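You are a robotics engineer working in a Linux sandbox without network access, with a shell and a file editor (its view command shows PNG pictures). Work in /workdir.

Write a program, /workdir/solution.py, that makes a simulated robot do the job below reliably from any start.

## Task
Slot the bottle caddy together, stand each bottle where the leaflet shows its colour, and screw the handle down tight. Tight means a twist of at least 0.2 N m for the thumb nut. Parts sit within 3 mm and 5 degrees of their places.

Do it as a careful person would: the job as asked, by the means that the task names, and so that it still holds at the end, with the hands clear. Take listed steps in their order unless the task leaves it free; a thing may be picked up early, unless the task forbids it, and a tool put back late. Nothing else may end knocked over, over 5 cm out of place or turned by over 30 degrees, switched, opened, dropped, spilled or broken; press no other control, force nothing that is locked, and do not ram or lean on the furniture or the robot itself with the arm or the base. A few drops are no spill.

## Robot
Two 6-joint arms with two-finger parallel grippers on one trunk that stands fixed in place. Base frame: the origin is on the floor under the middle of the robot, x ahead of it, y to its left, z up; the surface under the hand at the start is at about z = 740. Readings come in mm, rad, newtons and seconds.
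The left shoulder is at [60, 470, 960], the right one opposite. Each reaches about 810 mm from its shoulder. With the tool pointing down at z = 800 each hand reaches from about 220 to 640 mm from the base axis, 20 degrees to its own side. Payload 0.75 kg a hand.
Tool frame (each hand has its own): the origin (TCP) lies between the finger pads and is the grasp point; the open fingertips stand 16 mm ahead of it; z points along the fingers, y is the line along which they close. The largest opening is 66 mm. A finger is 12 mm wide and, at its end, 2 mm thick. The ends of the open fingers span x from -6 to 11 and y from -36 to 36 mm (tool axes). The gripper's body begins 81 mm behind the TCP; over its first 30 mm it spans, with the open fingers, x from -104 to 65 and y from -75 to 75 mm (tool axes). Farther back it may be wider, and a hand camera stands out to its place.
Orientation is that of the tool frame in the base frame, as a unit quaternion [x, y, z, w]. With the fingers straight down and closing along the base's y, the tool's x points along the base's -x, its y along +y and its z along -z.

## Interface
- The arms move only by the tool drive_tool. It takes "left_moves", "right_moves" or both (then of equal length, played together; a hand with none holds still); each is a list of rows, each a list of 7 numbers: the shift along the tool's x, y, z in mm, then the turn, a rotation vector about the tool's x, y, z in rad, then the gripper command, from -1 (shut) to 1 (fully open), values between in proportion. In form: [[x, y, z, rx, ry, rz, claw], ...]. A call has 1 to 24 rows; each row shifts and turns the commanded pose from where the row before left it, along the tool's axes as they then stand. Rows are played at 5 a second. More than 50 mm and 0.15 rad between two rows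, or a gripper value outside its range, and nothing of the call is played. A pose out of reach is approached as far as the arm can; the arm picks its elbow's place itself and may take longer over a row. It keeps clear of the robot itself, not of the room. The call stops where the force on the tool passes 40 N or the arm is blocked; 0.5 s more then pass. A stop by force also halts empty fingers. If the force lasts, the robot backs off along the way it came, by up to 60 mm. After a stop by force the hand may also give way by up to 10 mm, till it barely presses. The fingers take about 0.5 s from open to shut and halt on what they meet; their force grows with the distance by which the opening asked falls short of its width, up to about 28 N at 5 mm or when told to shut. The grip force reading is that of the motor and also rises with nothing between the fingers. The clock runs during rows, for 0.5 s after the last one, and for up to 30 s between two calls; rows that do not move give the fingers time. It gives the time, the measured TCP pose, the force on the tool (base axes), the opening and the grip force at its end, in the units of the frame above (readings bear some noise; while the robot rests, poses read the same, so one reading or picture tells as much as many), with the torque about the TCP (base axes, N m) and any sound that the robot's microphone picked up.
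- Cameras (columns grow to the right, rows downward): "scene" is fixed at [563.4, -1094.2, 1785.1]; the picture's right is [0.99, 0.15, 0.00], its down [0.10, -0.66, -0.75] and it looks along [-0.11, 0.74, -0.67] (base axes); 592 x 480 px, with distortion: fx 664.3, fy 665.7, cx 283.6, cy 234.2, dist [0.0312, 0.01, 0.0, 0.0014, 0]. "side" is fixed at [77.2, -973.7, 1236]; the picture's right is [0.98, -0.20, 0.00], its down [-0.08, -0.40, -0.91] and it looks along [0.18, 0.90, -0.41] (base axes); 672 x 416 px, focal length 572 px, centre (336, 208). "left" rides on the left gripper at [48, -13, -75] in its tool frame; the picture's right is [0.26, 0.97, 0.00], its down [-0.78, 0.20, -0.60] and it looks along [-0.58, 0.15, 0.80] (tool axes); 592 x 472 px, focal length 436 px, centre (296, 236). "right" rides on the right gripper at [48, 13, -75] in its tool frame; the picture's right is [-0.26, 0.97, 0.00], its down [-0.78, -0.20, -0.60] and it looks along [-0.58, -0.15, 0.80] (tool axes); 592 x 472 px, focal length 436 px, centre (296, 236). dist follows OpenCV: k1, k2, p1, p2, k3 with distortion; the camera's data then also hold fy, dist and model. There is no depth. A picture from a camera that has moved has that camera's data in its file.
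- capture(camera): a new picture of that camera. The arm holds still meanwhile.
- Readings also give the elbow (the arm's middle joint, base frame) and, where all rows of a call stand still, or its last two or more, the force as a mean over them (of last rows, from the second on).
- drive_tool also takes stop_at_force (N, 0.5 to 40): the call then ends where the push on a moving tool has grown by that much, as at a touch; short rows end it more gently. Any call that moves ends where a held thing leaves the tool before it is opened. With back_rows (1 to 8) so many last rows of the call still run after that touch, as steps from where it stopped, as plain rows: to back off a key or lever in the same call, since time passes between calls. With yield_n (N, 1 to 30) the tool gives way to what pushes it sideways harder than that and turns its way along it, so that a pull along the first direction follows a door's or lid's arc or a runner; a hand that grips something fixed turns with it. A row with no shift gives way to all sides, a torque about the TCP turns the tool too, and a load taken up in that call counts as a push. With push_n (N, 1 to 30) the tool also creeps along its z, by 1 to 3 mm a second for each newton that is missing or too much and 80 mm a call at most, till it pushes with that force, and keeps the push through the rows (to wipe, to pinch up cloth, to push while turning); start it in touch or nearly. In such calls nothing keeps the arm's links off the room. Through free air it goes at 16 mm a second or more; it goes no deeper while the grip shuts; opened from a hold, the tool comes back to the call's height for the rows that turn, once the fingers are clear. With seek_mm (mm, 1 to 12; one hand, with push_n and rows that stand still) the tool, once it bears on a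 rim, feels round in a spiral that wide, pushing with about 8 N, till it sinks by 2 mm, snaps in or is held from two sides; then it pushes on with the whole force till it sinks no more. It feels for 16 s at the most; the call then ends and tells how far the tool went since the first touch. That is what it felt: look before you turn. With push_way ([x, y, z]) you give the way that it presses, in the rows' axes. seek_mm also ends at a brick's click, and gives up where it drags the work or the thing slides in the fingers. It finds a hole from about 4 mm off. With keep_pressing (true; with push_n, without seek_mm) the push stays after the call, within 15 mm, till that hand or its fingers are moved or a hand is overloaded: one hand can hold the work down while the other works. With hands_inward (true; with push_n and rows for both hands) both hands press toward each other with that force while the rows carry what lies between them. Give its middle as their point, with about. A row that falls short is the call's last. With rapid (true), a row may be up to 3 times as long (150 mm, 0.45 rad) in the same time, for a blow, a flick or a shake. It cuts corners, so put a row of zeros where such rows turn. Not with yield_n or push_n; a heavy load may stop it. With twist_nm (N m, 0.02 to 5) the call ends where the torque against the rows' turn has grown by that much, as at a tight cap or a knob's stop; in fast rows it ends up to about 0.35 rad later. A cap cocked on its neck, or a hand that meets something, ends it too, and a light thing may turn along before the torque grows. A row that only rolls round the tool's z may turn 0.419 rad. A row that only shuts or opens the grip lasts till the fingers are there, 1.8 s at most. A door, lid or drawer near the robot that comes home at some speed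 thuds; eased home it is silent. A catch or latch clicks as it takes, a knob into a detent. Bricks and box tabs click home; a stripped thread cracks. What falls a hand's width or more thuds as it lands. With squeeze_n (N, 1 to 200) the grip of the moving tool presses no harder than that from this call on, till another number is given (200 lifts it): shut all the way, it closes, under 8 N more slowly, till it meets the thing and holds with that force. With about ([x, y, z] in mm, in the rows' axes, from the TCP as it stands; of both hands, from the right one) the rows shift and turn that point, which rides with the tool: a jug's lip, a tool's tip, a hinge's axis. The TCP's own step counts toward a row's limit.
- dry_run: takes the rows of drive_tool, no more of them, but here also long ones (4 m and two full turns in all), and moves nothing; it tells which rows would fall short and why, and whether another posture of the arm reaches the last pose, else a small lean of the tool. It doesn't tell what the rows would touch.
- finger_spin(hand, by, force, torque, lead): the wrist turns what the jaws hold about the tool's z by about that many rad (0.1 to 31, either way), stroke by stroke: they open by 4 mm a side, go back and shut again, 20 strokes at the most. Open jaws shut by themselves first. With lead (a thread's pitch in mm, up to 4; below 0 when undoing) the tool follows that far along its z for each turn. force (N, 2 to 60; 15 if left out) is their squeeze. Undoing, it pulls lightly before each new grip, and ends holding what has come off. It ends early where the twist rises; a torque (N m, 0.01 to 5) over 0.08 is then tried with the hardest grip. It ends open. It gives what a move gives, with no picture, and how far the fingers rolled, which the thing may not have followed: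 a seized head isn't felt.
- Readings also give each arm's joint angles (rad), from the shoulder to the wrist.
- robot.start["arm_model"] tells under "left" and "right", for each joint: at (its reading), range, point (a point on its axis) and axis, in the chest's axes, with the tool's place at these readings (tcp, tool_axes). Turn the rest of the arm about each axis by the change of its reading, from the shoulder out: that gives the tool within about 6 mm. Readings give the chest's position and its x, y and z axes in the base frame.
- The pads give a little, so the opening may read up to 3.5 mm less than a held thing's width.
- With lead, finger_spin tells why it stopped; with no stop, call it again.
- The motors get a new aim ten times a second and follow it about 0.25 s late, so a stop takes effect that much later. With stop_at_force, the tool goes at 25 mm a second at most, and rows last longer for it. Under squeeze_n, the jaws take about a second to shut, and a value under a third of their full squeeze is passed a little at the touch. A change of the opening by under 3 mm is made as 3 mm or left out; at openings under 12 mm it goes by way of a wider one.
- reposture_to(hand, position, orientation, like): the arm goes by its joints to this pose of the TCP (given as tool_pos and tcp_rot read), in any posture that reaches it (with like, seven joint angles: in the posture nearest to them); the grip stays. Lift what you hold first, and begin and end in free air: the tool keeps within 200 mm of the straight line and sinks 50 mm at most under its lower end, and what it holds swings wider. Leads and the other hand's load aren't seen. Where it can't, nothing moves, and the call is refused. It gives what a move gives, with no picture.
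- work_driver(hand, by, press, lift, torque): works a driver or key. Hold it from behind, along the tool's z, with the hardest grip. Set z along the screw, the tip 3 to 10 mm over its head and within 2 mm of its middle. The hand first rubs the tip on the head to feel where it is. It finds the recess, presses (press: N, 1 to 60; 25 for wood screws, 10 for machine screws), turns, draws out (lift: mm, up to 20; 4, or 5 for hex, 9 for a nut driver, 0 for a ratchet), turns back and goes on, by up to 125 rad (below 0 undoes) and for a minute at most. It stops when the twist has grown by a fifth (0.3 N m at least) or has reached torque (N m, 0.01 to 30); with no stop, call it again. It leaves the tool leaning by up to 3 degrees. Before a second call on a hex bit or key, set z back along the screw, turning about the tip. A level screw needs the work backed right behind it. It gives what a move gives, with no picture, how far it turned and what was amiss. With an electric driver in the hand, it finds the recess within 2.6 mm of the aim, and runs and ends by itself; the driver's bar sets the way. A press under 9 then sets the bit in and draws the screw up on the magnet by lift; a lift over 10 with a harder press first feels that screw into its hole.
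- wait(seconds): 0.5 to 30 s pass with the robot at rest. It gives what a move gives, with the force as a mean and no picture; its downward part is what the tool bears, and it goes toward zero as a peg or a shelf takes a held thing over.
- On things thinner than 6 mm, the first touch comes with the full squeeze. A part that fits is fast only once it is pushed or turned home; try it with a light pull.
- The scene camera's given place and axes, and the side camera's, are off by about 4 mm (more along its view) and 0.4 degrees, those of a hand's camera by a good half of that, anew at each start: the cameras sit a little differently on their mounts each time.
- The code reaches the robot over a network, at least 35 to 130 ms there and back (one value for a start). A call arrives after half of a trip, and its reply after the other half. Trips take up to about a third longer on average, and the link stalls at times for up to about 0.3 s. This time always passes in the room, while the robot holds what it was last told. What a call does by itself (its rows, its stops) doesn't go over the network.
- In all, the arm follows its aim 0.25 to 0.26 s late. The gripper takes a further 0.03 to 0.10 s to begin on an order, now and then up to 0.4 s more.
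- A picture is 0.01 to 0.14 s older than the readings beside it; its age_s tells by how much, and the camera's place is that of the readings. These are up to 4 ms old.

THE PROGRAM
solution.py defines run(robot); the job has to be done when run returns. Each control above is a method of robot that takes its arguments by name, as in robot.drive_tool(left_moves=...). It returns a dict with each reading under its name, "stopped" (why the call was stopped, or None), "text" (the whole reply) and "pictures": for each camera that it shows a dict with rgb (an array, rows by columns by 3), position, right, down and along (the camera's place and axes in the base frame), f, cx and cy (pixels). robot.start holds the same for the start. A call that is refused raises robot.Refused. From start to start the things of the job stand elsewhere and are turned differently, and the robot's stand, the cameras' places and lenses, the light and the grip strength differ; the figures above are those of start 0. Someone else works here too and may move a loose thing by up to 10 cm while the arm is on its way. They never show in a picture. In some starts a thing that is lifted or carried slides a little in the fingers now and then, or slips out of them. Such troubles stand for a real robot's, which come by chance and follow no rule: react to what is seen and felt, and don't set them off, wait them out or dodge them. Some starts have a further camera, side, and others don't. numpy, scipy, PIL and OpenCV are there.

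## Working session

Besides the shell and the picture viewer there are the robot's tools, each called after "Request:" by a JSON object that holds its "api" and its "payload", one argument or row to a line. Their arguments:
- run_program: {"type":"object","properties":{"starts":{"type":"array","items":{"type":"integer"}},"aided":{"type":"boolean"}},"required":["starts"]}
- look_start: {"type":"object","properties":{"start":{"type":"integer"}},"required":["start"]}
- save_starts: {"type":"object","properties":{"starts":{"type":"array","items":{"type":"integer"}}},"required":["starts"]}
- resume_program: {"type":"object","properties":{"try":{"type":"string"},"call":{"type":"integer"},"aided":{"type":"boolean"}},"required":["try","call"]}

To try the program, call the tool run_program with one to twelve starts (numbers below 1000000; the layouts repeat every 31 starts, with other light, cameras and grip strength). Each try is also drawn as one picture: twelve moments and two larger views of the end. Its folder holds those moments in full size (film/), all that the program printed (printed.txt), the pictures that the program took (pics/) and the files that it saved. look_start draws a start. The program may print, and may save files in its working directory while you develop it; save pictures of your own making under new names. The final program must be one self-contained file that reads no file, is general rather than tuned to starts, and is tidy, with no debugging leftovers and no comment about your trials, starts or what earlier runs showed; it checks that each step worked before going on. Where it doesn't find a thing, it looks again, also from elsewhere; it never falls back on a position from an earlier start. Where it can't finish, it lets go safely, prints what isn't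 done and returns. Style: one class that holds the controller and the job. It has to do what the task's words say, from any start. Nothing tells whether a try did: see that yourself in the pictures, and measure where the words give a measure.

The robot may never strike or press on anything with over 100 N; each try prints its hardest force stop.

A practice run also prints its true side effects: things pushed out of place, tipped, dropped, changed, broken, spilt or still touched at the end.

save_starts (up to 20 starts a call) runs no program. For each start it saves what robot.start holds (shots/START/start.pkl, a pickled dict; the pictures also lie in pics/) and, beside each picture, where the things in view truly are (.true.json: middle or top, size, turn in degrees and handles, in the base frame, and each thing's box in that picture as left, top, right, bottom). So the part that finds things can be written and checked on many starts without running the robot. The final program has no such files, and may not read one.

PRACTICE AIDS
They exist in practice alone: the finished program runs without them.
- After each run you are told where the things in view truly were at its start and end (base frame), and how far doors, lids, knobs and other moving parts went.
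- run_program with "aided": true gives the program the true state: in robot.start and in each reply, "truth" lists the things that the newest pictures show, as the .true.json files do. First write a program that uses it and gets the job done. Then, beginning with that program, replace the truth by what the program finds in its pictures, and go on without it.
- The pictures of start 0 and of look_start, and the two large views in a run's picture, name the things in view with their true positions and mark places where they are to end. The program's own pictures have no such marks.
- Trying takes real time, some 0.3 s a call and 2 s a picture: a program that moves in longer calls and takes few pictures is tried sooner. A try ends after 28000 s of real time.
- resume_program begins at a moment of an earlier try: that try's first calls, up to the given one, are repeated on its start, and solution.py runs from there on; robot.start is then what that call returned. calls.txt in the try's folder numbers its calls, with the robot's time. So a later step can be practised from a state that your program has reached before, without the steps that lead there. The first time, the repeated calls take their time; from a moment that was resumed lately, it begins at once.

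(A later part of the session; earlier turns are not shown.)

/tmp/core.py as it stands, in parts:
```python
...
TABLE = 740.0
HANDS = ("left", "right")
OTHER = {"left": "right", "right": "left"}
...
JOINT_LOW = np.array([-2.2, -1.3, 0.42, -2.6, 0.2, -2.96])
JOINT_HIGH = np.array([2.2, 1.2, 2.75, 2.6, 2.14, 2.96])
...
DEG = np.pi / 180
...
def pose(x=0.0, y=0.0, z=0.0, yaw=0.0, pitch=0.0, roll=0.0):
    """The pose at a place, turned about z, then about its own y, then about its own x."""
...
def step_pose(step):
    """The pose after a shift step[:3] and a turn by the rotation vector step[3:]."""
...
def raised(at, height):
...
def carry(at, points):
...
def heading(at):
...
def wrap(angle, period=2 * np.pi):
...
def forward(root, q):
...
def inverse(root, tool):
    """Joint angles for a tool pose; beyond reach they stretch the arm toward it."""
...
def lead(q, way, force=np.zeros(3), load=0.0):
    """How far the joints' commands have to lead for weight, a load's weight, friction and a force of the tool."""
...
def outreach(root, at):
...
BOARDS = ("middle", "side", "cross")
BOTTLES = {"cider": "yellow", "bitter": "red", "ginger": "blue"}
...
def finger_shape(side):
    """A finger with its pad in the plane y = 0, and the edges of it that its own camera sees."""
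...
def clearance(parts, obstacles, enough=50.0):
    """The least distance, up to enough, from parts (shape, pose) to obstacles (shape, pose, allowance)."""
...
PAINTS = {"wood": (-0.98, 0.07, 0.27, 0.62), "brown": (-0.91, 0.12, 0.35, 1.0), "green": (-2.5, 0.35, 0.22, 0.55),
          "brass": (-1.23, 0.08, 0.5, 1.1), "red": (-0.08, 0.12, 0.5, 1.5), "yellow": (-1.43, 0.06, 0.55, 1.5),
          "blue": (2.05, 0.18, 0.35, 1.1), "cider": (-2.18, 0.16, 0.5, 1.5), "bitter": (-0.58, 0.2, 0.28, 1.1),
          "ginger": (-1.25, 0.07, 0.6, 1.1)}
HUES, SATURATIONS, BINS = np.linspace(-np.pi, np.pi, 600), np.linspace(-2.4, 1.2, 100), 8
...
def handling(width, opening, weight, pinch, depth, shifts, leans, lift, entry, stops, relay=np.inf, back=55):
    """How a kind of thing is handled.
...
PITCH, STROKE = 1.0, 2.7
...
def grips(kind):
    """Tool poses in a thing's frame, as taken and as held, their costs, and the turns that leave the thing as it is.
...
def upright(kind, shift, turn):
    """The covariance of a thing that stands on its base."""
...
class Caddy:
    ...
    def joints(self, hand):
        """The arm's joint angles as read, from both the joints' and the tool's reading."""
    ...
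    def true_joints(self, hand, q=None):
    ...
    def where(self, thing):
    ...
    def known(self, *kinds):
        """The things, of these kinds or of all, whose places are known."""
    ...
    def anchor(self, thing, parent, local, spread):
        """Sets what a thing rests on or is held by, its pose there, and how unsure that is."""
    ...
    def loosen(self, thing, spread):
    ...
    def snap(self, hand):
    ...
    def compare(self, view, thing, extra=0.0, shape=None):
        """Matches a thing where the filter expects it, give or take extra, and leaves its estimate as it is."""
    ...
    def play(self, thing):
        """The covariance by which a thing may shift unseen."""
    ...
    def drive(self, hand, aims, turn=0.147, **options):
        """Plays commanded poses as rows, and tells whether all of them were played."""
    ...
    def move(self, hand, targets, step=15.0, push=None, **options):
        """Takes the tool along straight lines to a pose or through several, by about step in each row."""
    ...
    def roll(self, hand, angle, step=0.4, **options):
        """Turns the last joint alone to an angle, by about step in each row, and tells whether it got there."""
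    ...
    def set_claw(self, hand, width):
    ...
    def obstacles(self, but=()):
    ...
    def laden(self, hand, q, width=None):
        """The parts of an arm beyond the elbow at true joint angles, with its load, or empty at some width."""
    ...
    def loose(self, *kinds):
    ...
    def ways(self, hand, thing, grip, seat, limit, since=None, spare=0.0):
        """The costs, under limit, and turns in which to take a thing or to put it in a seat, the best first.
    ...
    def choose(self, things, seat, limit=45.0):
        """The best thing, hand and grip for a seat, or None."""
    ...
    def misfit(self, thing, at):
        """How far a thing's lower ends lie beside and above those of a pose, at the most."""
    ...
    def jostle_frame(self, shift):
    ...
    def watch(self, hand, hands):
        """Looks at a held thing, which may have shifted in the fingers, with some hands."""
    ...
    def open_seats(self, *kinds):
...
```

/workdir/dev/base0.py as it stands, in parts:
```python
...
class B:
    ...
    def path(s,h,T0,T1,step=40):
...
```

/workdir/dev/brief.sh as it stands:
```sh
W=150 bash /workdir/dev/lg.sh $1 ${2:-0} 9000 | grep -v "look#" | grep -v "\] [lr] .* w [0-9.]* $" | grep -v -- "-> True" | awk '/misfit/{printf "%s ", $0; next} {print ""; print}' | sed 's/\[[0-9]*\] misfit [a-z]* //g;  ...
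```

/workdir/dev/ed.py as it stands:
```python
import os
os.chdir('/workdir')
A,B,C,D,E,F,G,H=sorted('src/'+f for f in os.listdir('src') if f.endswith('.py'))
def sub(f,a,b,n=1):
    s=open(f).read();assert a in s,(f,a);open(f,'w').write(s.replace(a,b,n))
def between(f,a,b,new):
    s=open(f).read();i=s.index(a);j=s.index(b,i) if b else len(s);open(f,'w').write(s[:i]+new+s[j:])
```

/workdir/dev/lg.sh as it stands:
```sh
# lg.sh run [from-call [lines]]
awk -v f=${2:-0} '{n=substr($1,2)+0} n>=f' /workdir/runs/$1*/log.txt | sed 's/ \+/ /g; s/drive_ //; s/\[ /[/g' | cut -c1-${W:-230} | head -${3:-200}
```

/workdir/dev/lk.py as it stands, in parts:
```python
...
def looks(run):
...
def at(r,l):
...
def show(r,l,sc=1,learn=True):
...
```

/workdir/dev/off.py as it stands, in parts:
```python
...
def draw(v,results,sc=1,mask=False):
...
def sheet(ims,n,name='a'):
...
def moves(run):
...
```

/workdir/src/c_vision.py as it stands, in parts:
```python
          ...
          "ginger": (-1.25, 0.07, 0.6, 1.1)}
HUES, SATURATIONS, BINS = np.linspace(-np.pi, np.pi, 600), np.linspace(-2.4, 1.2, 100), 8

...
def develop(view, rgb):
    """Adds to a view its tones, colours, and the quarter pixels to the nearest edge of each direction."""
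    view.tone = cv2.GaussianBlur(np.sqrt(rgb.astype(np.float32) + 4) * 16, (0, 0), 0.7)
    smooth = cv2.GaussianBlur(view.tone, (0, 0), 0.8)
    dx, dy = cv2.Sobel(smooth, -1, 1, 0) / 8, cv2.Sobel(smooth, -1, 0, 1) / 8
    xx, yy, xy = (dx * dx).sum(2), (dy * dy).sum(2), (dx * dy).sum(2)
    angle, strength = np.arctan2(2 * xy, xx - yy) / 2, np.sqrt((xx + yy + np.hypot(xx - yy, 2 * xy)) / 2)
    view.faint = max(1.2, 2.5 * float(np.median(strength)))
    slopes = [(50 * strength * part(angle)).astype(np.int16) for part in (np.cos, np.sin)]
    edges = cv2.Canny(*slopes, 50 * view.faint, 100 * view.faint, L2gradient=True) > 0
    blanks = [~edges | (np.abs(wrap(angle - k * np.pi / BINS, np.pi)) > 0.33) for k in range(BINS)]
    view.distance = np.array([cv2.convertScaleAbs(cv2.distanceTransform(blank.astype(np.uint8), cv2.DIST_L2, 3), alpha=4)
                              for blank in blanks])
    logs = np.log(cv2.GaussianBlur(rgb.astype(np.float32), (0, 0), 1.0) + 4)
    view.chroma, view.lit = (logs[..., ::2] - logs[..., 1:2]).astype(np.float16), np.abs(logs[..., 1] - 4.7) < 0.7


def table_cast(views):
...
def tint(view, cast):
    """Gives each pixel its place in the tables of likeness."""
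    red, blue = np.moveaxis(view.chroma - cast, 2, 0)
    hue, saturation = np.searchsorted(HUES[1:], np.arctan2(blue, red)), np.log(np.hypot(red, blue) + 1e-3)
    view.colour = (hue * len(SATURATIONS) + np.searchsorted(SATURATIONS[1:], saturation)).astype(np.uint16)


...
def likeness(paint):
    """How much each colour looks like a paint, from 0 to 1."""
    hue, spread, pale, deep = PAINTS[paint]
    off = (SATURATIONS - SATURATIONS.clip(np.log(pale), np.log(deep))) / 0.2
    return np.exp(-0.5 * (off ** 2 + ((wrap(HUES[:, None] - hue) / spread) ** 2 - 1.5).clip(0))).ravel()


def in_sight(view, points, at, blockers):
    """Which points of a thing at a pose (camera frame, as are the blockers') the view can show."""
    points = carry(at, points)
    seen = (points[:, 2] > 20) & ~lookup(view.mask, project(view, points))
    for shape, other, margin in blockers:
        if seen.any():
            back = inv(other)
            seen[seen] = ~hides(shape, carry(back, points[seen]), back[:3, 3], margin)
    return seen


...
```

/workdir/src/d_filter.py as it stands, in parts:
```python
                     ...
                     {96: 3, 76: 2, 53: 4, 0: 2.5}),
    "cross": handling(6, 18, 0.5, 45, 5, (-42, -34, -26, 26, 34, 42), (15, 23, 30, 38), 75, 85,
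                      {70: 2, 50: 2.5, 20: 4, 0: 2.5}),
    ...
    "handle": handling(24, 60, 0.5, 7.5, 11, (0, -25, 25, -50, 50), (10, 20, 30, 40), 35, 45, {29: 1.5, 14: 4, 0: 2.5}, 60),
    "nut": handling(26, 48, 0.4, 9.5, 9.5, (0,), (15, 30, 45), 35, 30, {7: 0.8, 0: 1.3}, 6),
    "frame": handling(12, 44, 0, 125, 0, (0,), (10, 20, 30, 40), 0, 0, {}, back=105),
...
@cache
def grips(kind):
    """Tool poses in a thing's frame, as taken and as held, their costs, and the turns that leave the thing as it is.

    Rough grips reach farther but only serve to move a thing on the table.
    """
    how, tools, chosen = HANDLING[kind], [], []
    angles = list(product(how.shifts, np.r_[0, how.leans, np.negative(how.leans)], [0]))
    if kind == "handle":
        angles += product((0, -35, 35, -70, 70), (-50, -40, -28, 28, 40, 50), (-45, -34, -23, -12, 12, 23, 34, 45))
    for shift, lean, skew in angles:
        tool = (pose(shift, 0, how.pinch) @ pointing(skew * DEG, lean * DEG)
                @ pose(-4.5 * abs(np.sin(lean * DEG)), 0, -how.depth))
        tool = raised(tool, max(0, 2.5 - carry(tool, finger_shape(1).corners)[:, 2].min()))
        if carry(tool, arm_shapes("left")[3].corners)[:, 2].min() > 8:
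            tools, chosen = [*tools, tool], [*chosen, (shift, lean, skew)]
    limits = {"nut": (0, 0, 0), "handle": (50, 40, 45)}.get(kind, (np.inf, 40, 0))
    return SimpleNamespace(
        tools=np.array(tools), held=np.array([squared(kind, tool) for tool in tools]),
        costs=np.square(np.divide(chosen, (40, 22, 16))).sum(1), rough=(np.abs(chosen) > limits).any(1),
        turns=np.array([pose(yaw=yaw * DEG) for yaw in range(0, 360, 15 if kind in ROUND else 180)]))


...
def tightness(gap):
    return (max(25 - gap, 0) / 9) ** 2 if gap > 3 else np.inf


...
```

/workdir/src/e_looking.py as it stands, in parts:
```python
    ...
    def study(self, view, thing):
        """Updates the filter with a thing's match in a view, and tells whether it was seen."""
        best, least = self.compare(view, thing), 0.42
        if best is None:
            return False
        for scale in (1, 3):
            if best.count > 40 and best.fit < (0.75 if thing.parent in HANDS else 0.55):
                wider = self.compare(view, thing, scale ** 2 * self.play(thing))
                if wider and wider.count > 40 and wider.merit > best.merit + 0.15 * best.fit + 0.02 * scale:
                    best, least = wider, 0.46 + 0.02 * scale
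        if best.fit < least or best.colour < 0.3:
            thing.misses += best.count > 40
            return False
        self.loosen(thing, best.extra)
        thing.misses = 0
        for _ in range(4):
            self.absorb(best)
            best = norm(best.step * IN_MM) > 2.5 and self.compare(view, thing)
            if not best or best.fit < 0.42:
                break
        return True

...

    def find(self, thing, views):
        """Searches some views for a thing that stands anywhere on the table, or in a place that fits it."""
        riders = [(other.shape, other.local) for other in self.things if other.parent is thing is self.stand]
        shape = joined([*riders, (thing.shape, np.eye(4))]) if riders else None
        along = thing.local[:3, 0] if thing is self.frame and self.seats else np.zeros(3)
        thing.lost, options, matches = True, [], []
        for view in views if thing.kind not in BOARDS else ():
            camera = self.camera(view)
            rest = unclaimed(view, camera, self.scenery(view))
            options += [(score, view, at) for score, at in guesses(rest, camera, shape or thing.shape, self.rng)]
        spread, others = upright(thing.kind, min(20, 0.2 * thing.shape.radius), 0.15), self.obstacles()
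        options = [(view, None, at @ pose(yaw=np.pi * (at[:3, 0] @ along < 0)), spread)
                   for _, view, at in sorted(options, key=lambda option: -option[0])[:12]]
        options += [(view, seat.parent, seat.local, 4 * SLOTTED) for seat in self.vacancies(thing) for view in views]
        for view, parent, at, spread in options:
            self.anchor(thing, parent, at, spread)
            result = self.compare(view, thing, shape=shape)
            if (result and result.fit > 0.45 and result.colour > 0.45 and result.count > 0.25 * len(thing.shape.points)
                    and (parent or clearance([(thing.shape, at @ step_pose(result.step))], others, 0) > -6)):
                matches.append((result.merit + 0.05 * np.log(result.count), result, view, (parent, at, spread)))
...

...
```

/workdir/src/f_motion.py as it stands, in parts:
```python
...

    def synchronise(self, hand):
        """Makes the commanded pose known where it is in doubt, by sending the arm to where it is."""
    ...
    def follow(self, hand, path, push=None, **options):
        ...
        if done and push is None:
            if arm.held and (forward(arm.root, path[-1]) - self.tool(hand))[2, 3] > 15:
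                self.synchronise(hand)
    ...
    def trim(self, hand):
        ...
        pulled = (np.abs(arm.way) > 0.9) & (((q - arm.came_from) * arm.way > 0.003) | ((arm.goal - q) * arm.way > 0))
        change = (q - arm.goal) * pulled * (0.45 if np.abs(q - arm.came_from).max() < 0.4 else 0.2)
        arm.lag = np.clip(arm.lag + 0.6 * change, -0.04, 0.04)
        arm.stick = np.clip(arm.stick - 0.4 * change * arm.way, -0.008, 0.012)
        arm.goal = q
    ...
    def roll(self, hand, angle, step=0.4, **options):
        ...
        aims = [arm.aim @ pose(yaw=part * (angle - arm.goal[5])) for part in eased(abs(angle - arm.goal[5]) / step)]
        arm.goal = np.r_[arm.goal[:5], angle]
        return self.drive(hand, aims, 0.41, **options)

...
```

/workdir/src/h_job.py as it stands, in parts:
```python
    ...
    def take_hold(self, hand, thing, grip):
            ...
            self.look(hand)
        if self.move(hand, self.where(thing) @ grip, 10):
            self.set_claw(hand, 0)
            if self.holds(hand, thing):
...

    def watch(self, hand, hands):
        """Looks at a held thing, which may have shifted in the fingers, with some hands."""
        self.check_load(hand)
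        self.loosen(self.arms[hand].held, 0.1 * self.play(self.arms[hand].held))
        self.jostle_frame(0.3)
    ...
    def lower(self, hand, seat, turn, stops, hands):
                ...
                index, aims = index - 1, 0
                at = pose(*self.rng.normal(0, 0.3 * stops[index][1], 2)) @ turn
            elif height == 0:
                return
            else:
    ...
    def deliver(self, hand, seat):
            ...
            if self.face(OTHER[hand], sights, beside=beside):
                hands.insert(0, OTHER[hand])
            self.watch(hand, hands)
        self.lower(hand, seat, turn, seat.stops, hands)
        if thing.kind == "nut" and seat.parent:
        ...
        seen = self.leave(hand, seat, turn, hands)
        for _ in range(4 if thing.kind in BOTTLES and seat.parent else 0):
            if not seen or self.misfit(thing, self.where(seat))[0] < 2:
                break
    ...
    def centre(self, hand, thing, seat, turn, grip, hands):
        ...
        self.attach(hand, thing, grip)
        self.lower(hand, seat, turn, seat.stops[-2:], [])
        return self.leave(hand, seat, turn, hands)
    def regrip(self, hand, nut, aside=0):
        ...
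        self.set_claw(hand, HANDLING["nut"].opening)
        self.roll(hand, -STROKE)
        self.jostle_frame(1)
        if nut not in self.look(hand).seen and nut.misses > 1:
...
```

```bash
cd /workdir/dev && s(){ W=200 bash lg.sh $1 $2 $3 | sed 's/ t[0-9]* / /g; s/ g [0-9.]*//g'; echo; }; s 033_start129 375 22 | grep -v "look#"; s 033_start150 645 30 | grep "look#\|RAISED\|misfit"; s 033_start134 968 24 | grep "look#\|RAISED\|misfit"; s 033_start134 1020 26 | grep "look#\|RAISED\|misfit"; s 033_start134 1070 20
```

```text
[376] misfit cider h11 [1.1 0.4] tilt 0.1
[376] deliver -> True
[376] misfit cider h11 [1.1 0.4] tilt 0.1
[376] FILL cider[357.1 -159.7 751.5]
[376] PICK cider120 right lean25 cost3 at[626.5 -185. ]
[377] l 18 [259.9 441.1 1103.9] F [1.8 -0.6 0.8] Mz -0.02 w 65.9 
[378] r 8 [613.3 -195.8 935.7] F [-4.4 -1.6 0.6] Mz -0.01 w 48.5 
[380] r 9 [632.3 -186.3 884.8] F [-4.7 -1.4 -0.1] Mz -0.01 w 48.5 
[381] r 2 [632.4 -186.5 884.8] F [-5.2 -1.9 -0.6] Mz 0.02 w 27.0 
[382] r 10 [599.7 -203. 887.3] F [9.6 4.5 -9.4] Mz 0.02 w 27.0 
[383] repost r 0 [599.4 -203.5 887.2] F [0.4 -0.4 -4.6] Mz 0.0 w 27.0 
[383] pick RAISED the right arm can't lift the cider
[383] fill RAISED the right arm can't lift the cider
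[383] RECOVER
[384] r 7 [602.4 -201.4 919.9] F [1.3 0.1 -6.4] Mz -0.01 w 27.0 
[384] DELIVER right cider[596.3 -200.1 739.8]
[385] r 12 [601.4 -200.7 920.3] F [3.1 1.3 -5.6] Mz 0.03 w 27.0 
[386] r 7 [600. -200.6 892.7] F [-0.9 -0.9 -2.1] Mz -0.03 w 27.0 

[646] look#271 r fra89/79 han81/86 mid82/62 cid56/87 cid83/78 bit74/48 gin74/57 nut75/30 | moved []
[652] look#272 r fra90/79 han76/83 mid80/59 cid78/88 cid86/77 bit74/48 gin72/62 nut76/38 | moved []
[658] look#273 r fra91/79 han78/88 mid84/52 cid76/60 cid89/79 bit75/46 gin79/52 !nut78/27 | moved []
[664] look#274 r fra95/79 han80/86 mid83/50 cid85/87 cid86/77 bit77/47 gin75/52 !nut80/27 | moved []
[664] screw RAISED the nut is not seen on its stud
[664] deliver RAISED the nut is not seen on its stud
[664] fill RAISED the nut is not seen on its stud
[972] look#444 r fra80/90 han65/88 sid78/49 cro56/74 cro84/33 cid62/63 bit64/71 cid71/34 bit64/69 gin63/57 nut73/33 | moved []
[978] look#445 r fra76/84 !han67/30 sid77/52 cro66/68 cro81/33 cid63/40 bit67/68 bit68/70 gin64/46 !nut69/19 | moved []
[984] look#446 r fra80/82 han71/50 sid79/55 cro72/71 cro78/33 cid66/52 bit63/74 cid76/40 bit64/68 gin66/58 !nut74/28 | moved []
[984] screw RAISED the nut is not seen on its stud
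[984] deliver RAISED the nut is not seen on its stud
[984] fill RAISED the nut is not seen on its stud
[1021] look#461 r fra74/77 han82/87 sid82/39 sid70/49 cro71/60 cid62/51 bit59/54 gin57/82 cid65/76 bit66/62 gin63/73 nut70/87 | moved []
[1027] look#462 r fra84/90 han68/89 sid76/56 cro67/76 cro81/38 cid69/67 bit64/76 cid70/40 bit63/67 gin65/60 nut73/34 | moved []
[1033] look#463 r fra85/83 han70/36 sid75/58 mid47/60 cro60/74 cro82/38 cid69/41 bit71/79 bit63/70 gin66/61 !nut73/21 | moved []
[1039] look#464 r fra80/85 han68/84 sid80/53 cro65/75 cro79/33 cid68/61 bit70/77 bit67/69 gin65/63 !nut75/28 | moved []
[1039] screw RAISED the nut is not seen on its stud
[1039] fill RAISED the nut is not seen on its stud
[1071] l 10 [432.8 374.6 1060.3] F [3. -1.2 0.5] Mz 0.0 w 66.0 
[1072] FILL nut[493.2 -195.5 926. ]
[1073] l 9 [241.5 457.3 1098.8] F [2.7 0.4 1.2] Mz 0.01 w 66.0 
[1074] r 2 [251.8 -451.7 1100.6] F [2. -0.3 0.9] Mz 0.03 w 48.0 
[1075] r 17 [489.6 -185.8 993.4] F [-4.4 -3.5 -0.5] Mz 0.02 w 48.0 
[1076] look#479 r fra74/63 han84/80 sta72/84 sid75/72 sid77/34 cro78/70 cro83/70 cid66/62 gin65/59 cid63/69 bit62/62 gin63/61 nut70/88 | moved []
[1077] r 9 [488.6 -188.1 937. ] F [-0.2 0.6 1.7] Mz 0.01 w 48.0 
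[1078] r 2 [489.9 -188.3 936.8] F [1.7 0.9 1.6] Mz 0.0 w 24.3 
[1078] SCREW right nut[492.9 -195.5 921.8]
[1079] r 13 {'twist_nm': 0.1} [490.1 -189.1 936. ] F [0.5 -1.3 3.7] Mz 0.04 w 24.3 
[1080] r 2 [490.1 -188.7 935.8] F [1.4 0. 0.8] Mz 0.03 w 48.3 
[1081] r 16 [482.5 -179.2 934.2] F [0. 1.9 1.8] Mz -0.05 w 48.0 
[1082] look#480 r fra43/81 !han20/67 !cro5/5 !cid20/4 !bit41/51 bit82/67 !gin19/32 !nut32/37 | moved ['bit[6. -31.6 0.2 0.5 0.2 -0.9]']
[1083] r 3 [492.6 -187.7 938.3] F [-2.2 -1.6 -1.4] Mz 0.0 w 48.3 
[1084] r 2 [492.8 -187.9 938.4] F [-2. -0.6 -0.7] Mz 0.05 w 0.0 
[1084] screw RAISED the fingers miss the nut on its stud
[1084] fill RAISED the fingers miss the nut on its stud
[1084] RECOVER
[1085] r 2 [492.9 -188.2 938.4] F [-0.8 -1.8 -0.7] Mz -0.01 w 48.3 
[1086] r 9 [490. -184.9 994.7] F [0.3 0. -1.9] Mz -0.01 w 48.3 
```

```bash
cd /workdir/dev && cat > /tmp/t.py <<'E'
from lk import *
ims=[]
for run,idx in (('033_start150',(274,)),('033_start134',(445,479,480))):
    r,L=looks(run)
    for i in idx:
        c,im=show(r,L[i]); ims.append(im)
sheet(ims,2)
E
./py /tmp/t.py; ./py tr.py 033_start134 3 | tail -12; W=200 bash lg.sh 033_start134 1021 12 | grep -v look
```

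```text
#480[1082] middle board [ 401 -139  783] tilt 0 d 23
#480[1082] cross board [ 423 -164  783] tilt 0 d 26
#480[1082] cross board [ 380 -113  783] tilt 0 d 18
#480[1082] bitter stubby bottle [ 332 -107  824] tilt 0 d 8
#480[1082] bitter stubby bottle [ 471 -168  824] tilt 0 d 35
#480[1082] cider stubby bottle [ 426 -117  824] tilt 0 d 25
#480[1082] cider stubby bottle [ 377 -160  824] tilt 0 d 19
#480[1082] ginger stubby bottle [383 -63 824] tilt 0 d 14
#480[1082] ginger stubby bottle [ 420 -212  824] tilt 0 d 30
#480[1082] handle bar [ 400 -139  912] tilt 0 d 22
#480[1082] thumb nut [ 472 -223  927] tilt 0 d 39
#510[1190] thumb nut [330 -53 929] tilt 180 d 4
[1022] r 9 t1627 [490.5 -187.1 941. ] F [0.5 0.3 1.2] Mz -0.01 g 0.0 w 48.0 
[1023] r 2 t1628 [490.7 -186.6 940.3] F [2.2 1.6 4.8] Mz -0.01 g 20.9 w 24.3 
[1023] SCREW right nut[493.5 -194.7 924.2]
[1024] r 14 {'twist_nm': 0.1} t1632 [491. -187.4 939.3] F [1.8 1.4 3.6] Mz 0.03 g 21.3 w 24.3 
[1025] r 2 t1633 [490.8 -187.5 938.9] F [-0.3 -0.1 -0.2] Mz -0.02 g 0.0 w 48.3 
[1026] r 16 t1637 [489.7 -188.1 937.4] F [-2.5 -1.7 -1.2] Mz 0.01 g 0.0 w 48.3 
[1028] r 2 t1638 [490. -187.9 937.4] F [0.2 0. 0.2] Mz 0.02 g 0.1 w 48.3 
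[1029] r 2 t1639 [489.6 -187.3 937.5] F [0.7 1.9 0. ] Mz 0.07 g 21.0 w 24.9 
[1030] r 16 {'twist_nm': 0.1} t1643 [490.6 -187.9 936.7] F [0.3 0.9 0.2] Mz 0.04 g 21.7 w 24.6 
[1031] r 2 t1644 [490.6 -187.9 936.7] F [3.1 1.8 0.6] Mz 0.05 g 0.0 w 47.7 
```

View /workdir/view/a.png

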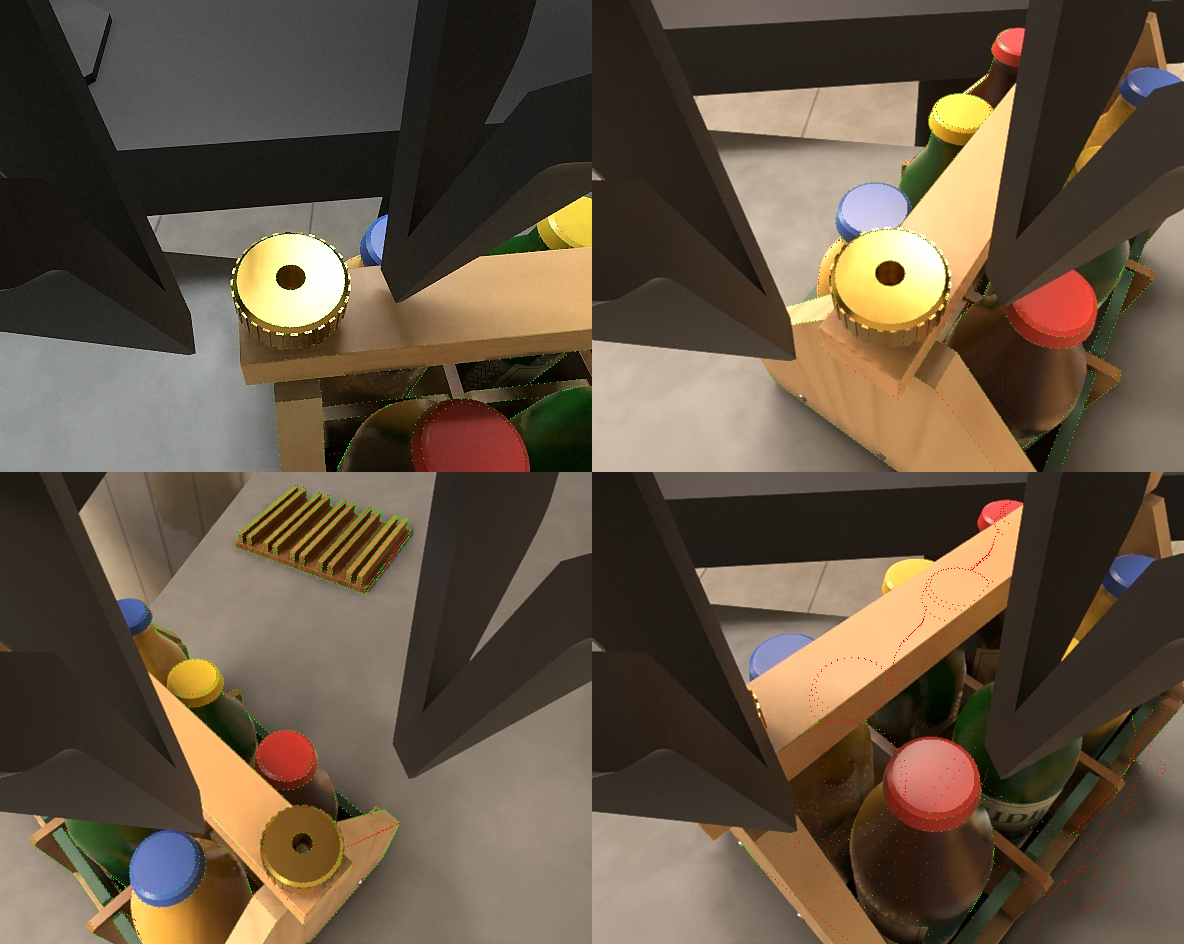

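```bash
cd /workdir/dev && s(){ W=200 bash lg.sh $1 $2 $3 | sed 's/ t[0-9]* / /g; s/ g [0-9.]*//g'; echo; }; s 033_start134 339 16;  bash brief.sh 033_start134 349 24 | cut -c1-900; cat > /tmp/t.py <<'E'
from lk import *
r,L=looks('033_start134')
i=[i for i,l in enumerate(L) if l['call']>62][0]
c=at(r,L[i])
print(i,[(t['name'][:3],t['centre'][:2]) for t in L[i]['truth'] if 'bottle' in t['name'] or 'frame' in t['name']])
print([(t.kind[:3],c.where(t)[:2,3].round().tolist()) for t in c.known(*BOTTLES)])
E
./py /tmp/t.py
```

```text
[339] look#139 r fra86/79 sta74/91 sid72/91 sid79/82 mid75/92 cro77/87 cro70/60 | moved []
[340] look#140 l fra85/60 sid80/31 mid65/59 cro86/92 gin76/60 !cid76/10 gin59/61 | moved ['gin[2.6 -1.5 0.1 0. 0. -0. ]']
[340] deliver -> True
[340] misfit cross h11 [1.4 0.3] tilt 0.1
[340] FILL cross[398.3 66.4 751.3]
[340] PICK cross90 left lean23 cost11 at[565. 242.]
[341] r 16 [251.2 -449.6 1100.4] F [2.3 1.6 2. ] Mz 0.03 w 66.0 
[342] l 6 [480.3 121.2 864.7] F [-0.4 0.3 -0.8] Mz 0.02 w 18.0 
[343] l 8 [540.8 205. 851.4] F [-4.3 3.1 0.3] Mz -0.05 w 18.0 
[344] look#141 l fra45/60 sta79/77 sid58/89 cro72/90 | moved []
[345] l 9 [550.9 225.3 801. ] F [0.2 -1.8 0.8] Mz 0.06 w 18.0 
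[346] l 2 [550.7 226. 800.4] F [-3.6 1.3 1.6] Mz -0.01 w 5.1 
[347] l 11 [549.8 223.7 873.9] F [0.5 -0.4 -2.5] Mz -0.01 w 5.1 
[348] look#142 l cro89/89 han91/79 sta84/73 | moved ['cro[0.2 1.1 0.1 0.8 -0.1 0. ]']
[348] pick -> True
[348] DELIVER left cross[398.3 66.5 751.3]

[349] DELIVER left cross[565. 242.1 747.7]
h32 [0.5 0.4]t0.1 h14 [2.4 7.8]t0.2 h32 [1.2 2.1]t0.5 h14 [2.8 7.7]t0.6 h32 [1.2 1.1]t0.5 h14 [1.7 13.7]t4.9 h32 [0.7 2.2]t0.9 h14 [1.2 -2.9]t0.1 h8 [0.9 -0.3]t0.2 
[386] SURVEY 
[417] MAKE_WORKPLACE
[417] FILL cross[399.3 66.7 751.3]
[417] PICK cross90 left lean23 cost11 at[563.6 243.1]
[425] DELIVER left cross[399.3 66.7 751.3]
h81 [45. 10.5]t1.8 h81 [39.6 5.7]t1.3 h81 [34.2 2.3]t0.6 h81 [34.4 0.8]t0.3 h81 [13.7 -5.4]t0.5 h61 [4.3 -0.6]t0.8 h61 [6.5 -2.2]t0.4 h61 [3.5 -3.3]t0.5 h61 [2.9 -3.9]t0.1 h61 [6.5 3.1]t6.2 h31 [5.1 11. ]t0.2 h61 [2.2 -4. ]t0.6 h31 [1.7 11.1]t0.3 h61 [2.8 -4.7]t0.2 h61 [1.9 -5.5]t0.6 h31 [2.4 11.1]t0.1 h61 [2.8 -5.1]t0.0 h61 [2.5 -6. ]t0.3 h31 [3.8 10.8]t0.0 h61 [1.2 -5.7]t0.1 h31 [5.1 11.2]t0.3 h61 [2.3 -4.5]t0.3 h31 [2.1 12.1]t0.3 h61 [3.5 -5. ]t0.6 h61 [5.5 -5.3]t0.4 h61 [2.2 -5.3]t0.5 h31 [5.5 11.4]t0.2 h61 [0.6 -7.2]t0.2 h31 [4.7 11.1]t0.1 h61 [0.8 -4. ]t0.3 
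[521] deliver RAISED the cross does not go into its place
[521] fill RAISED the cross does not go into its place
[521] RECOVER
[523] DELIVER left cross[563.5 243.5 747.6]
h32 [23.8 -7.2]t1.0 h32 [10.6 0.8]t3.0 h32 [5.6 -1.7]t0.9 h32 [1.5 -1.1]t0.4 h32 [1.1 -2.5]t0.3 h14 [0.8 -2.3]t0.3 h8 [0.8 -1.1]t0.5 
[554] SURVEY 
[585] MAKE_WORKPLACE
[585] DRAG right 
[598] FILL cross[404.2 -13. 751.3]
[598] PICK cross90 left lean23 cost12 at[563.8 243.8]
[606] DELIVER left cross[404.2 -13. 751.3]
h81 [1.2 3. ]t0.3 h61 [1.7 1.4]t0.4 h31 [0.9 -1.1]t0.2 h11 [1.2 0.7]t0.4 h11 [1.3 0.5]t0.3 
[627] MAKE_WORKPLACE
[627] DRAG right 
[642] DRAG right 
[657] FILL cider[431. -95.8 751.3]
28 [('cad', [544.0, -16.0]), ('bit', [606.0, -218.0]), ('bit', [304.0, -318.0]), ('cid', [308.0, -421.0]), ('cid', [564.0, -321.0]), ('gin', [351.0, 96.0]), ('gin', [340.0, -209.0])]
[('cid', [566.0, -327.0]), ('bit', [612.0, -225.0]), ('gin', [356.0, 93.0]), ('bit', [305.0, -322.0]), ('gin', [342.0, -213.0])]
```

```bash
cd /workdir/dev && s(){ W=200 bash lg.sh $1 $2 $3 | sed 's/ t[0-9]* / /g; s/ g [0-9.]*//g'; echo; }; s 033_start134 425 14; cat > /tmp/t.py <<'E'
from lk import *
r,L=looks('033_start134')
for m in moves('033_start134'):
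    if m['call'] in (426,427,428,432,435,438,441,444,450,456) and m['hand']=='left': print(m['call'],m['q'],m['cmd'][-1])
print(JOINT_LOW,JOINT_HIGH)
for f in ('state_340_fill','state_348_deliver'):
    c=at(r,f'/workdir/runs/033_start134/{f}.bin'); seat=c.open_seats('cross')[0]; t=c.loose('cross')[0]
    g=inv(t.local) if t.parent in HANDS else c.choose([t],seat).grip
    for cost,turn in c.ways('left',t,g,seat,60,None,80):
        tool=c.where(seat)@turn@g
        print(f,cost,[inverse(c.arms['left'].root,raised(tool,h)) for h in (0,85)], c.true_joints('left'))
# the missing cider
c=at(r,L[28]); t=[t for t in c.things if t.lost][0]
ims=[]
for i in range(28):
    r.pic={**L[i]['pic'],'rgb':cv2.imdecode(L[i]['pic']['rgb'],1)}
    c0=at(r,L[i]); c.reading=c0.reading; v=c.snap(L[i]['hand']); c.anchor(t,None,pose(309,-426,740),upright('cider',8,0))
    x=c.compare(v,t)
    if x: print(i,x.count,round(x.fit,2),round(x.colour,2),end='; '); v.rgb=r.pic['rgb']; ims.append(draw(v,[x],1))
sheet([cv2.resize(i,None,fx=.66,fy=.66) for i in ims[:6]],3)
E
./py /tmp/t.py
```

```text
[425] look#180 l cro87/84 han95/91 sta81/86 | moved ['cro[0.5 -0.1 -0.4 -0.4 -0.2 -0.1]']
[425] pick -> True
[425] DELIVER left cross[399.3 66.7 751.3]
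[426] l 24 [423.2 166.6 967. ] F [3.5 -2.5 0.1] Mz -0.01 w 5.1 
[427] l 2 [420.6 165.9 969.2] F [3.9 -2.3 -1.2] Mz -0.04 w 5.1 
[428] l 14 [429.2 128.1 897.9] F [3.1 11.4 14.7] Mz 0.06 w 5.1 
[429] r 18 [278.8 -8. 918.3] F [-1. -2.2 1.1] Mz -0.05 w 66.0 
[430] look#181 r fra79/90 sta68/88 sid77/90 sid50/49 mid72/92 cro64/90 !cro16/15 | moved ['cro[0. 0. -0. 0. -0. -0.]']
[431] look#182 l fra59/85 sid87/37 mid60/64 gin61/66 | moved ['cro[0.5 -0.2 -0. 0. 0. -0.1]']
[432] l 10 [431.3 131.5 880.1] F [4.2 10.5 14.6] Mz -0.02 w 5.1 
[433] look#183 r fra80/90 sta66/83 sid78/90 sid55/45 mid70/92 cro75/87 !cro16/91 | moved ['cro[0.1 -0. 0. -0. -0. 0. ]']
[434] look#184 l fra51/80 !sid5/4 mid57/71 !cro0/89 gin62/56 | moved ['cro[0.2 -0.2 0.1 -0. -0. -0. ]', 'gin[-2.9 2.4 -0.2 0. 0. 0. ]']
[434] misfit cross h81 [45. 10.5] tilt 1.8
[435] l 9 [427.1 127.8 875. ] F [6.5 12.1 14.7] Mz 0.11 w 5.4 

427 [-0.66  0.4   1.32 -0.1   1.41  0.37] [-0.66  0.37  1.32 -0.11  1.42  0.38]
428 [-0.62  0.5   1.45 -0.36  1.09  1.44] [-0.69  0.51  1.46 -0.38  1.09  1.44]
432 [-0.61  0.52  1.47 -0.37  1.06  1.46] [-0.7   0.53  1.49 -0.4   1.06  1.46]
435 [-0.62  0.53  1.47 -0.37  1.05  1.45] [-0.72  0.54  1.49 -0.41  1.06  1.46]
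438 [-0.63  0.54  1.48 -0.38  1.05  1.45] [-0.74  0.55  1.49 -0.41  1.06  1.46]
441 [-0.7   0.54  1.47 -0.39  1.07  1.46] [-0.74  0.55  1.49 -0.42  1.06  1.46]
444 [-0.8   0.52  1.53 -0.36  0.94  1.21] [-0.82  0.52  1.54 -0.38  0.94  1.22]
450 [-0.83  0.54  1.56 -0.36  0.84  1.11] [-0.86  0.54  1.58 -0.37  0.84  1.12]
456 [-0.83  0.53  1.58 -0.35  0.83  1.11] [-0.85  0.53  1.59 -0.37  0.84  1.11]
[-2.2  -1.3   0.42 -2.6   0.2  -2.96] [2.2  1.2  2.75 2.6  2.14 2.96]
state_340_fill 5.734432196674769 [array([-0.68,  0.68,  1.51, -0.49,  0.86, -1.66]), array([-0.68,  0.53,  1.45, -0.43,  1.04, -1.77])] [-0.6   0.82  1.14 -0.56  1.08  1.51]
7 188 0.63 0.32; 8 214 0.64 0.34; 18 157 0.75 0.36; 20 213 0.66 0.27; 24 36 0.79 0.38; 
```

View /workdir/view/a.png

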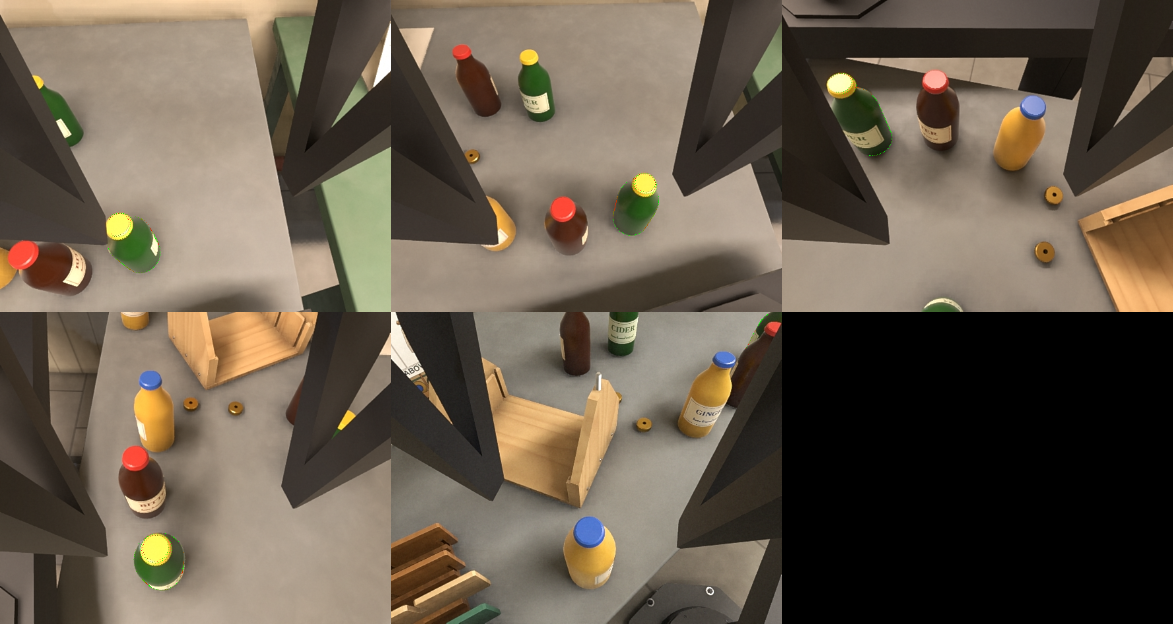

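```bash
cd /workdir/dev && cat > /tmp/t.py <<'E'
from lk import *
r,L=looks('033_start134')
c=at(r,'/workdir/runs/033_start134/state_425_deliver.bin'); seat=c.open_seats('cross')[0]; t=c.arms['left'].held
g=inv(t.local); print(g, c.where(c.frame)[:2,3], heading(c.where(c.frame))/DEG)
root=c.arms['left'].root
for turn in grips('cross').turns:
    tool=c.where(seat)@turn@g
    print([[round(clearance([p],c.obstacles(),50)) for p in c.laden('left',inverse(root,raised(tool,h)),w)] for h,w in ((0,18),(35,18),(42,6),(85,6))])
for m in moves('033_start134'):
    if m['call']==428:
        for q in m['cmd']:
            q=c.true_joints('left',q-lead(q,0)); print(forward(root,q)[:3,3],[round(clearance([p],c.obstacles(),50)) for p in c.laden('left',q)])
        q=c.true_joints('left',m['q']); print('end',forward(root,q)[:3,3],[round(clearance([p],c.obstacles(),50)) for p in c.laden('left',q)])
sheet([show(r,L[i])[1] for i in (181,182)],2)
E
./py /tmp/t.py
```

```text
[[ -0.92  -0.     0.39 -31.52]
 [  0.     1.     0.     0.07]
 [ -0.39   0.    -0.92  52.01]
 [  0.     0.     0.     1.  ]] [431.85  56.9 ] 163.25858393918654
[[50, 50, 7, 7, 6], [50, 50, 21, 21, 26], [50, 50, 21, 21, 30], [50, 50, 38, 50, 42]]
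[[45, 50, 8, 8, 6], [50, 50, 19, 19, 27], [50, 50, 20, 20, 31], [50, 50, 50, 37, 42]]
[421.04 150.97 965.06] [50, 50, 50, 50, 50, 50]
[417.67 148.01 954.87] [50, 50, 50, 50, 50, 50]
[416.22 142.27 947.21] [50, 50, 50, 50, 50, 50]
[414.74 136.71 939.64] [50, 50, 50, 50, 50, 46]
[413.24 131.33 932.17] [50, 50, 50, 50, 50, 43]
[411.74 126.13 924.78] [50, 50, 50, 50, 50, 42]
[410.24 121.14 917.48] [50, 50, 48, 50, 50, 38]
[408.75 116.35 910.24] [50, 50, 46, 50, 50, 33]
[407.29 111.78 903.07] [50, 50, 44, 50, 50, 29]
[405.86 107.42 895.96] [50, 50, 40, 50, 50, 25]
[404.47 103.3  888.91] [50, 50, 38, 50, 43, 20]
[403.39 100.17 883.29] [50, 50, 34, 50, 39, 16]
[402.87  98.66 880.49] [50, 50, 33, 49, 39, 14]
[402.87  98.66 880.49] [50, 50, 33, 49, 39, 14]
end [435.53 119.93 901.65] [50, 50, 50, 50, 50, 35]
```

View /workdir/view/a.png

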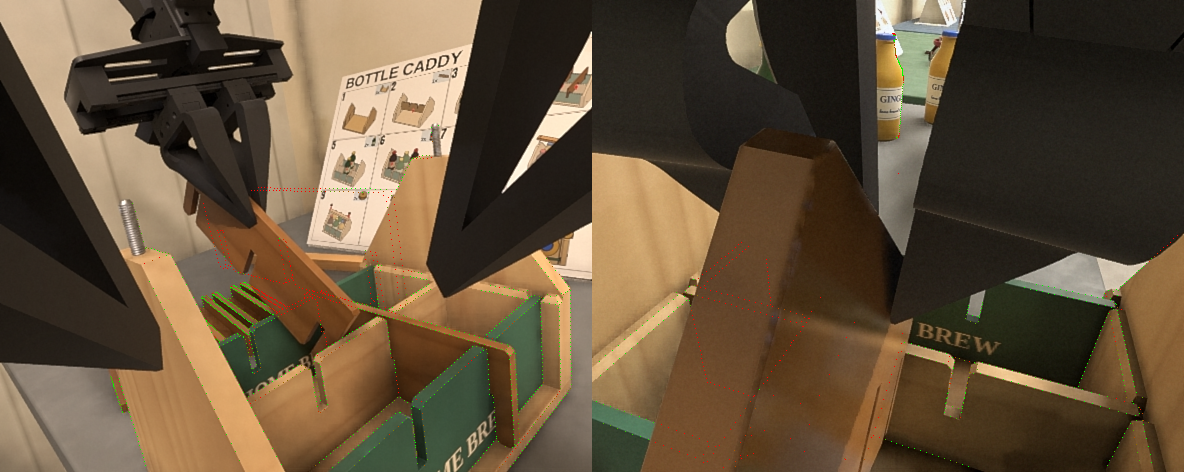

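```bash
cd /workdir/dev && rm -rf src_bak3 && cp -r ../src src_bak3 && cat > /tmp/t.py <<'E'
from lk import *
for d in sorted(glob.glob('/workdir/runs/03[13]_*')):
    F=np.array([norm(m['F']) for m in moves(d.split('/')[-1]) if m['ok'] and m['push'] is None])
    print(d[-12:],np.percentile(F,[50,90,98,100]),end='; ')
E
./py /tmp/t.py; cat > /tmp/e.py <<'E'
from ed import *
# glare
sub(C,'np.linspace(-np.pi, np.pi, 600), np.linspace(-2.4, 1.2, 100), 8','np.linspace(-np.pi, np.pi, 500), np.linspace(-2.4, 1.2, 64), 8')
sub(C,'''np.abs(logs[..., 1] - 4.7) < 0.7
''','''np.abs(logs[..., 1] - 4.7) < 0.7
    view.glare = logs.max(2) > np.log(250)
''')
sub(C,'view.colour = (hue * len(SATURATIONS) + np.searchsorted(SATURATIONS[1:], saturation)).astype(np.uint16)',
 '''index = (view.glare, hue, np.searchsorted(SATURATIONS[1:], saturation))
    view.colour = np.ravel_multi_index(index, (2, len(HUES), len(SATURATIONS))).astype(np.uint16)''')
between(C,'    """How much each colour looks like a paint','def in_sight','''    """How much each colour looks like a paint, from 0 to 1; under glare, paints are paler and less red."""
    hue, spread, pale, deep = PAINTS[paint]
    glare, turn = np.arange(2)[:, None, None], wrap(HUES[:, None] - hue)
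    faded = (SATURATIONS - SATURATIONS.clip(np.log(pale) - 0.8 * glare, np.log(deep))) / 0.2
    turned = (turn - turn.clip(-0.3 * glare, 0)) / spread
    return np.maximum(np.exp(-0.5 * (faded ** 2 + (turned ** 2 - 1.5).clip(0))), 0.3 * glare).ravel()


''')
E
grep -n "def between" -A8 ed.py
```

```text
031_start101 [2.26 5.79 7.07 8.39]; 031_start103 [3.07 5.24 6.95 8.85]; 031_start115 [3.03 5.85 7.31 9.1 ]; /031_start93 [ 2.98  5.15  7.15 14.65]; /031_start94 [2.64 5.95 6.94 8.57]; /031_start96 [ 2.84  5.52  7.13 13.25]; 033_start128 [2.34 4.42 6.23 6.82]; 033_start129 [ 2.72  5.37  6.88 14.17]; 033_start133 [3.27 6.01 7.2  9.07]; 033_start134 [ 3.04  5.33  7.23 18.86]; 033_start136 [2.93 6.   7.57 8.06]; 033_start142 [3.08 5.95 7.46 9.33]; 033_start147 [3.07 5.61 7.14 7.92]; 033_start150 [2.77 5.66 6.8  7.62]; 6:def between(f,a,b,new):
7-    s=open(f).read();i=s.index(a);j=s.index(b,i) if b else len(s);open(f,'w').write(s[:i]+new+s[j:])
```

```bash
cd /workdir/dev && cat >> /tmp/e.py <<'E'
# twins
sub(E,'''            if (result and result.fit > 0.45 and result.colour > 0.45 and result.count > 0.25 * len(thing.shape.points)
                    and (parent or clearance([(thing.shape, at @ step_pose(result.step))], others, 0) > -6)):''',
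'''            if (result and result.fit > 0.45 and result.colour > 0.45 and result.count > 0.25 * len(thing.shape.points)
                    and (parent or self.vacant(thing, at @ step_pose(result.step)))):''')
sub(E,'''        spread, others = upright(thing.kind, min(20, 0.2 * thing.shape.radius), 0.15), self.obstacles()
''','''        spread = upright(thing.kind, min(20, 0.2 * thing.shape.radius), 0.15)
''')
sub(E,'''    def find(self, thing, views):''','''    def vacant(self, thing, at):
        """Whether the other things leave room for one at a pose."""
        return (clearance([(thing.shape, at)], self.obstacles([thing, *self.known(*BOARDS)]), 0) > -6
                and all(outreach(at, self.where(twin)) > 15 for twin in self.known(thing.kind) if twin is not thing))

    def find(self, thing, views):''')
# wide search for held things
sub(E,'for scale in (1, 3):','for scale in (1, 3, 8) if thing.parent in HANDS else (1, 3):')
# motion
sub(F,'''            if arm.held and (forward(arm.root, path[-1]) - self.tool(hand))[2, 3] > 15:''',
'''            if (arm.held or self.presses(hand)) and norm((forward(arm.root, path[-1]) - self.tool(hand))[:3, 3]) > 15:''')
sub(F,'''    def synchronise(self, hand):''','''    def presses(self, hand):
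        return norm(self.reading[f"{hand}_contact_force"]) > 10

    def synchronise(self, hand):''')
sub(F,'''(0.45 if np.abs(q - arm.came_from).max() < 0.4 else 0.2)
''','''(0.45 if np.abs(q - arm.came_from).max() < 0.4 else 0.2)
        change *= not self.presses(hand)
''')
sub(F,'''        arm.goal = np.r_[arm.goal[:5], angle]
        return self.drive(hand, aims, 0.41, **options)''','''        done = self.drive(hand, aims, 0.41, **options)
        if done:
            arm.goal = np.r_[self.joints(hand)[:5], angle]
        return done''')
sub(D,'return (max(25 - gap, 0) / 9) ** 2 if gap > 3 else np.inf','return (max(25 - gap, 0) / 9) ** 2 + 7 * max(5 - gap, 0) if gap > 0.5 else np.inf')
sub(D,'(15, 23, 30, 38), 75, 85,','(15, 23, 30, 38), 75, 110,')
# job
sub(H,'''        if self.move(hand, self.where(thing) @ grip, 10):
            self.set_claw(hand, 0)''','''        if self.move(hand, grounded(self.where(thing) @ grip), 10):
            self.set_claw(hand, 0)''')
sub(D,'''@cache
def grips(kind):''','''def tip_height(tool):
    return carry(tool, finger_shape(1).corners)[:, 2].min()


def grounded(tool):
    """A tool pose with the fingertips down on the table if they are near it, for the deepest hold on a low thing."""
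    gap = tip_height(tool) - TABLE
    return raised(tool, -gap - 0.5) if gap < 6 else tool


@cache
def grips(kind):''')
sub(D,'2.5 - carry(tool, finger_shape(1).corners)[:, 2].min()','2.5 - tip_height(tool)')
sub(D,'handling(26, 48, 0.4, 9.5, 9.5,','handling(26, 48, 0.4, 9.5, 10.5,')
sub(H,'''    def watch(self, hand, hands):''','''    def watch(self, hand, hands, slip=0.1):''')
sub(H,'0.1 * self.play(self.arms[hand].held))','slip * self.play(self.arms[hand].held))')
sub(H,'''                hands.insert(0, OTHER[hand])
            self.watch(hand, hands)
''','''                hands.insert(0, OTHER[hand])
            self.watch(hand, hands, 0.1 if thing.shape.round else 4)
''')
sub(H,'''                at = pose(*self.rng.normal(0, 0.3 * stops[index][1], 2)) @ turn
''','''                at = pose(*self.rng.normal(0, 0.3 * stops[index][1], 2)) @ turn
                self.loosen(thing, 4 * self.play(thing))
''')
sub(H,'seat.stops[-2:], [])','seat.stops[-2:], hands)')
sub(H,'''        for _ in range(4 if thing.kind in BOTTLES and seat.parent else 0):
            if not seen or self.misfit(thing, self.where(seat))[0] < 2:''','''        for allowed in (1.5, 1.5, 1.8, 2) if thing.kind in BOTTLES and seat.parent else ():
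            if not seen or self.misfit(thing, self.where(seat))[0] < allowed:''')
sub(H,'''        self.roll(hand, -STROKE)
        self.jostle_frame(1)''','''        self.move(hand, raised(self.tool(hand), 7), 10)
        self.roll(hand, -STROKE)
        self.jostle_frame(1)''')
E
./py /tmp/e.py; grep -n "thing not in\| in but\| in view.seen\|in self.look" ../src/*.py | head -20
```

```text
../src/e_looking.py:26:                + [(thing.shape, self.where(thing), 0.0) for thing in self.known() if thing not in but])
../src/f_motion.py:95:                                                      if thing.parent not in HANDS and thing not in but]
../src/h_job.py:27:        if thing not in view.seen:
../src/h_job.py:148:        return any([thing in self.look(each).seen for each in hands])
../src/h_job.py:189:        if nut not in self.look(hand).seen and nut.misses > 1:
../src/h_job.py:233:        return nut in self.look(hand).seen and nut.local[2, 3] < HANDLE_TOP + 2 and twist > TIGHT
../src/h_job.py:279:            if self.frame not in view.seen:
```

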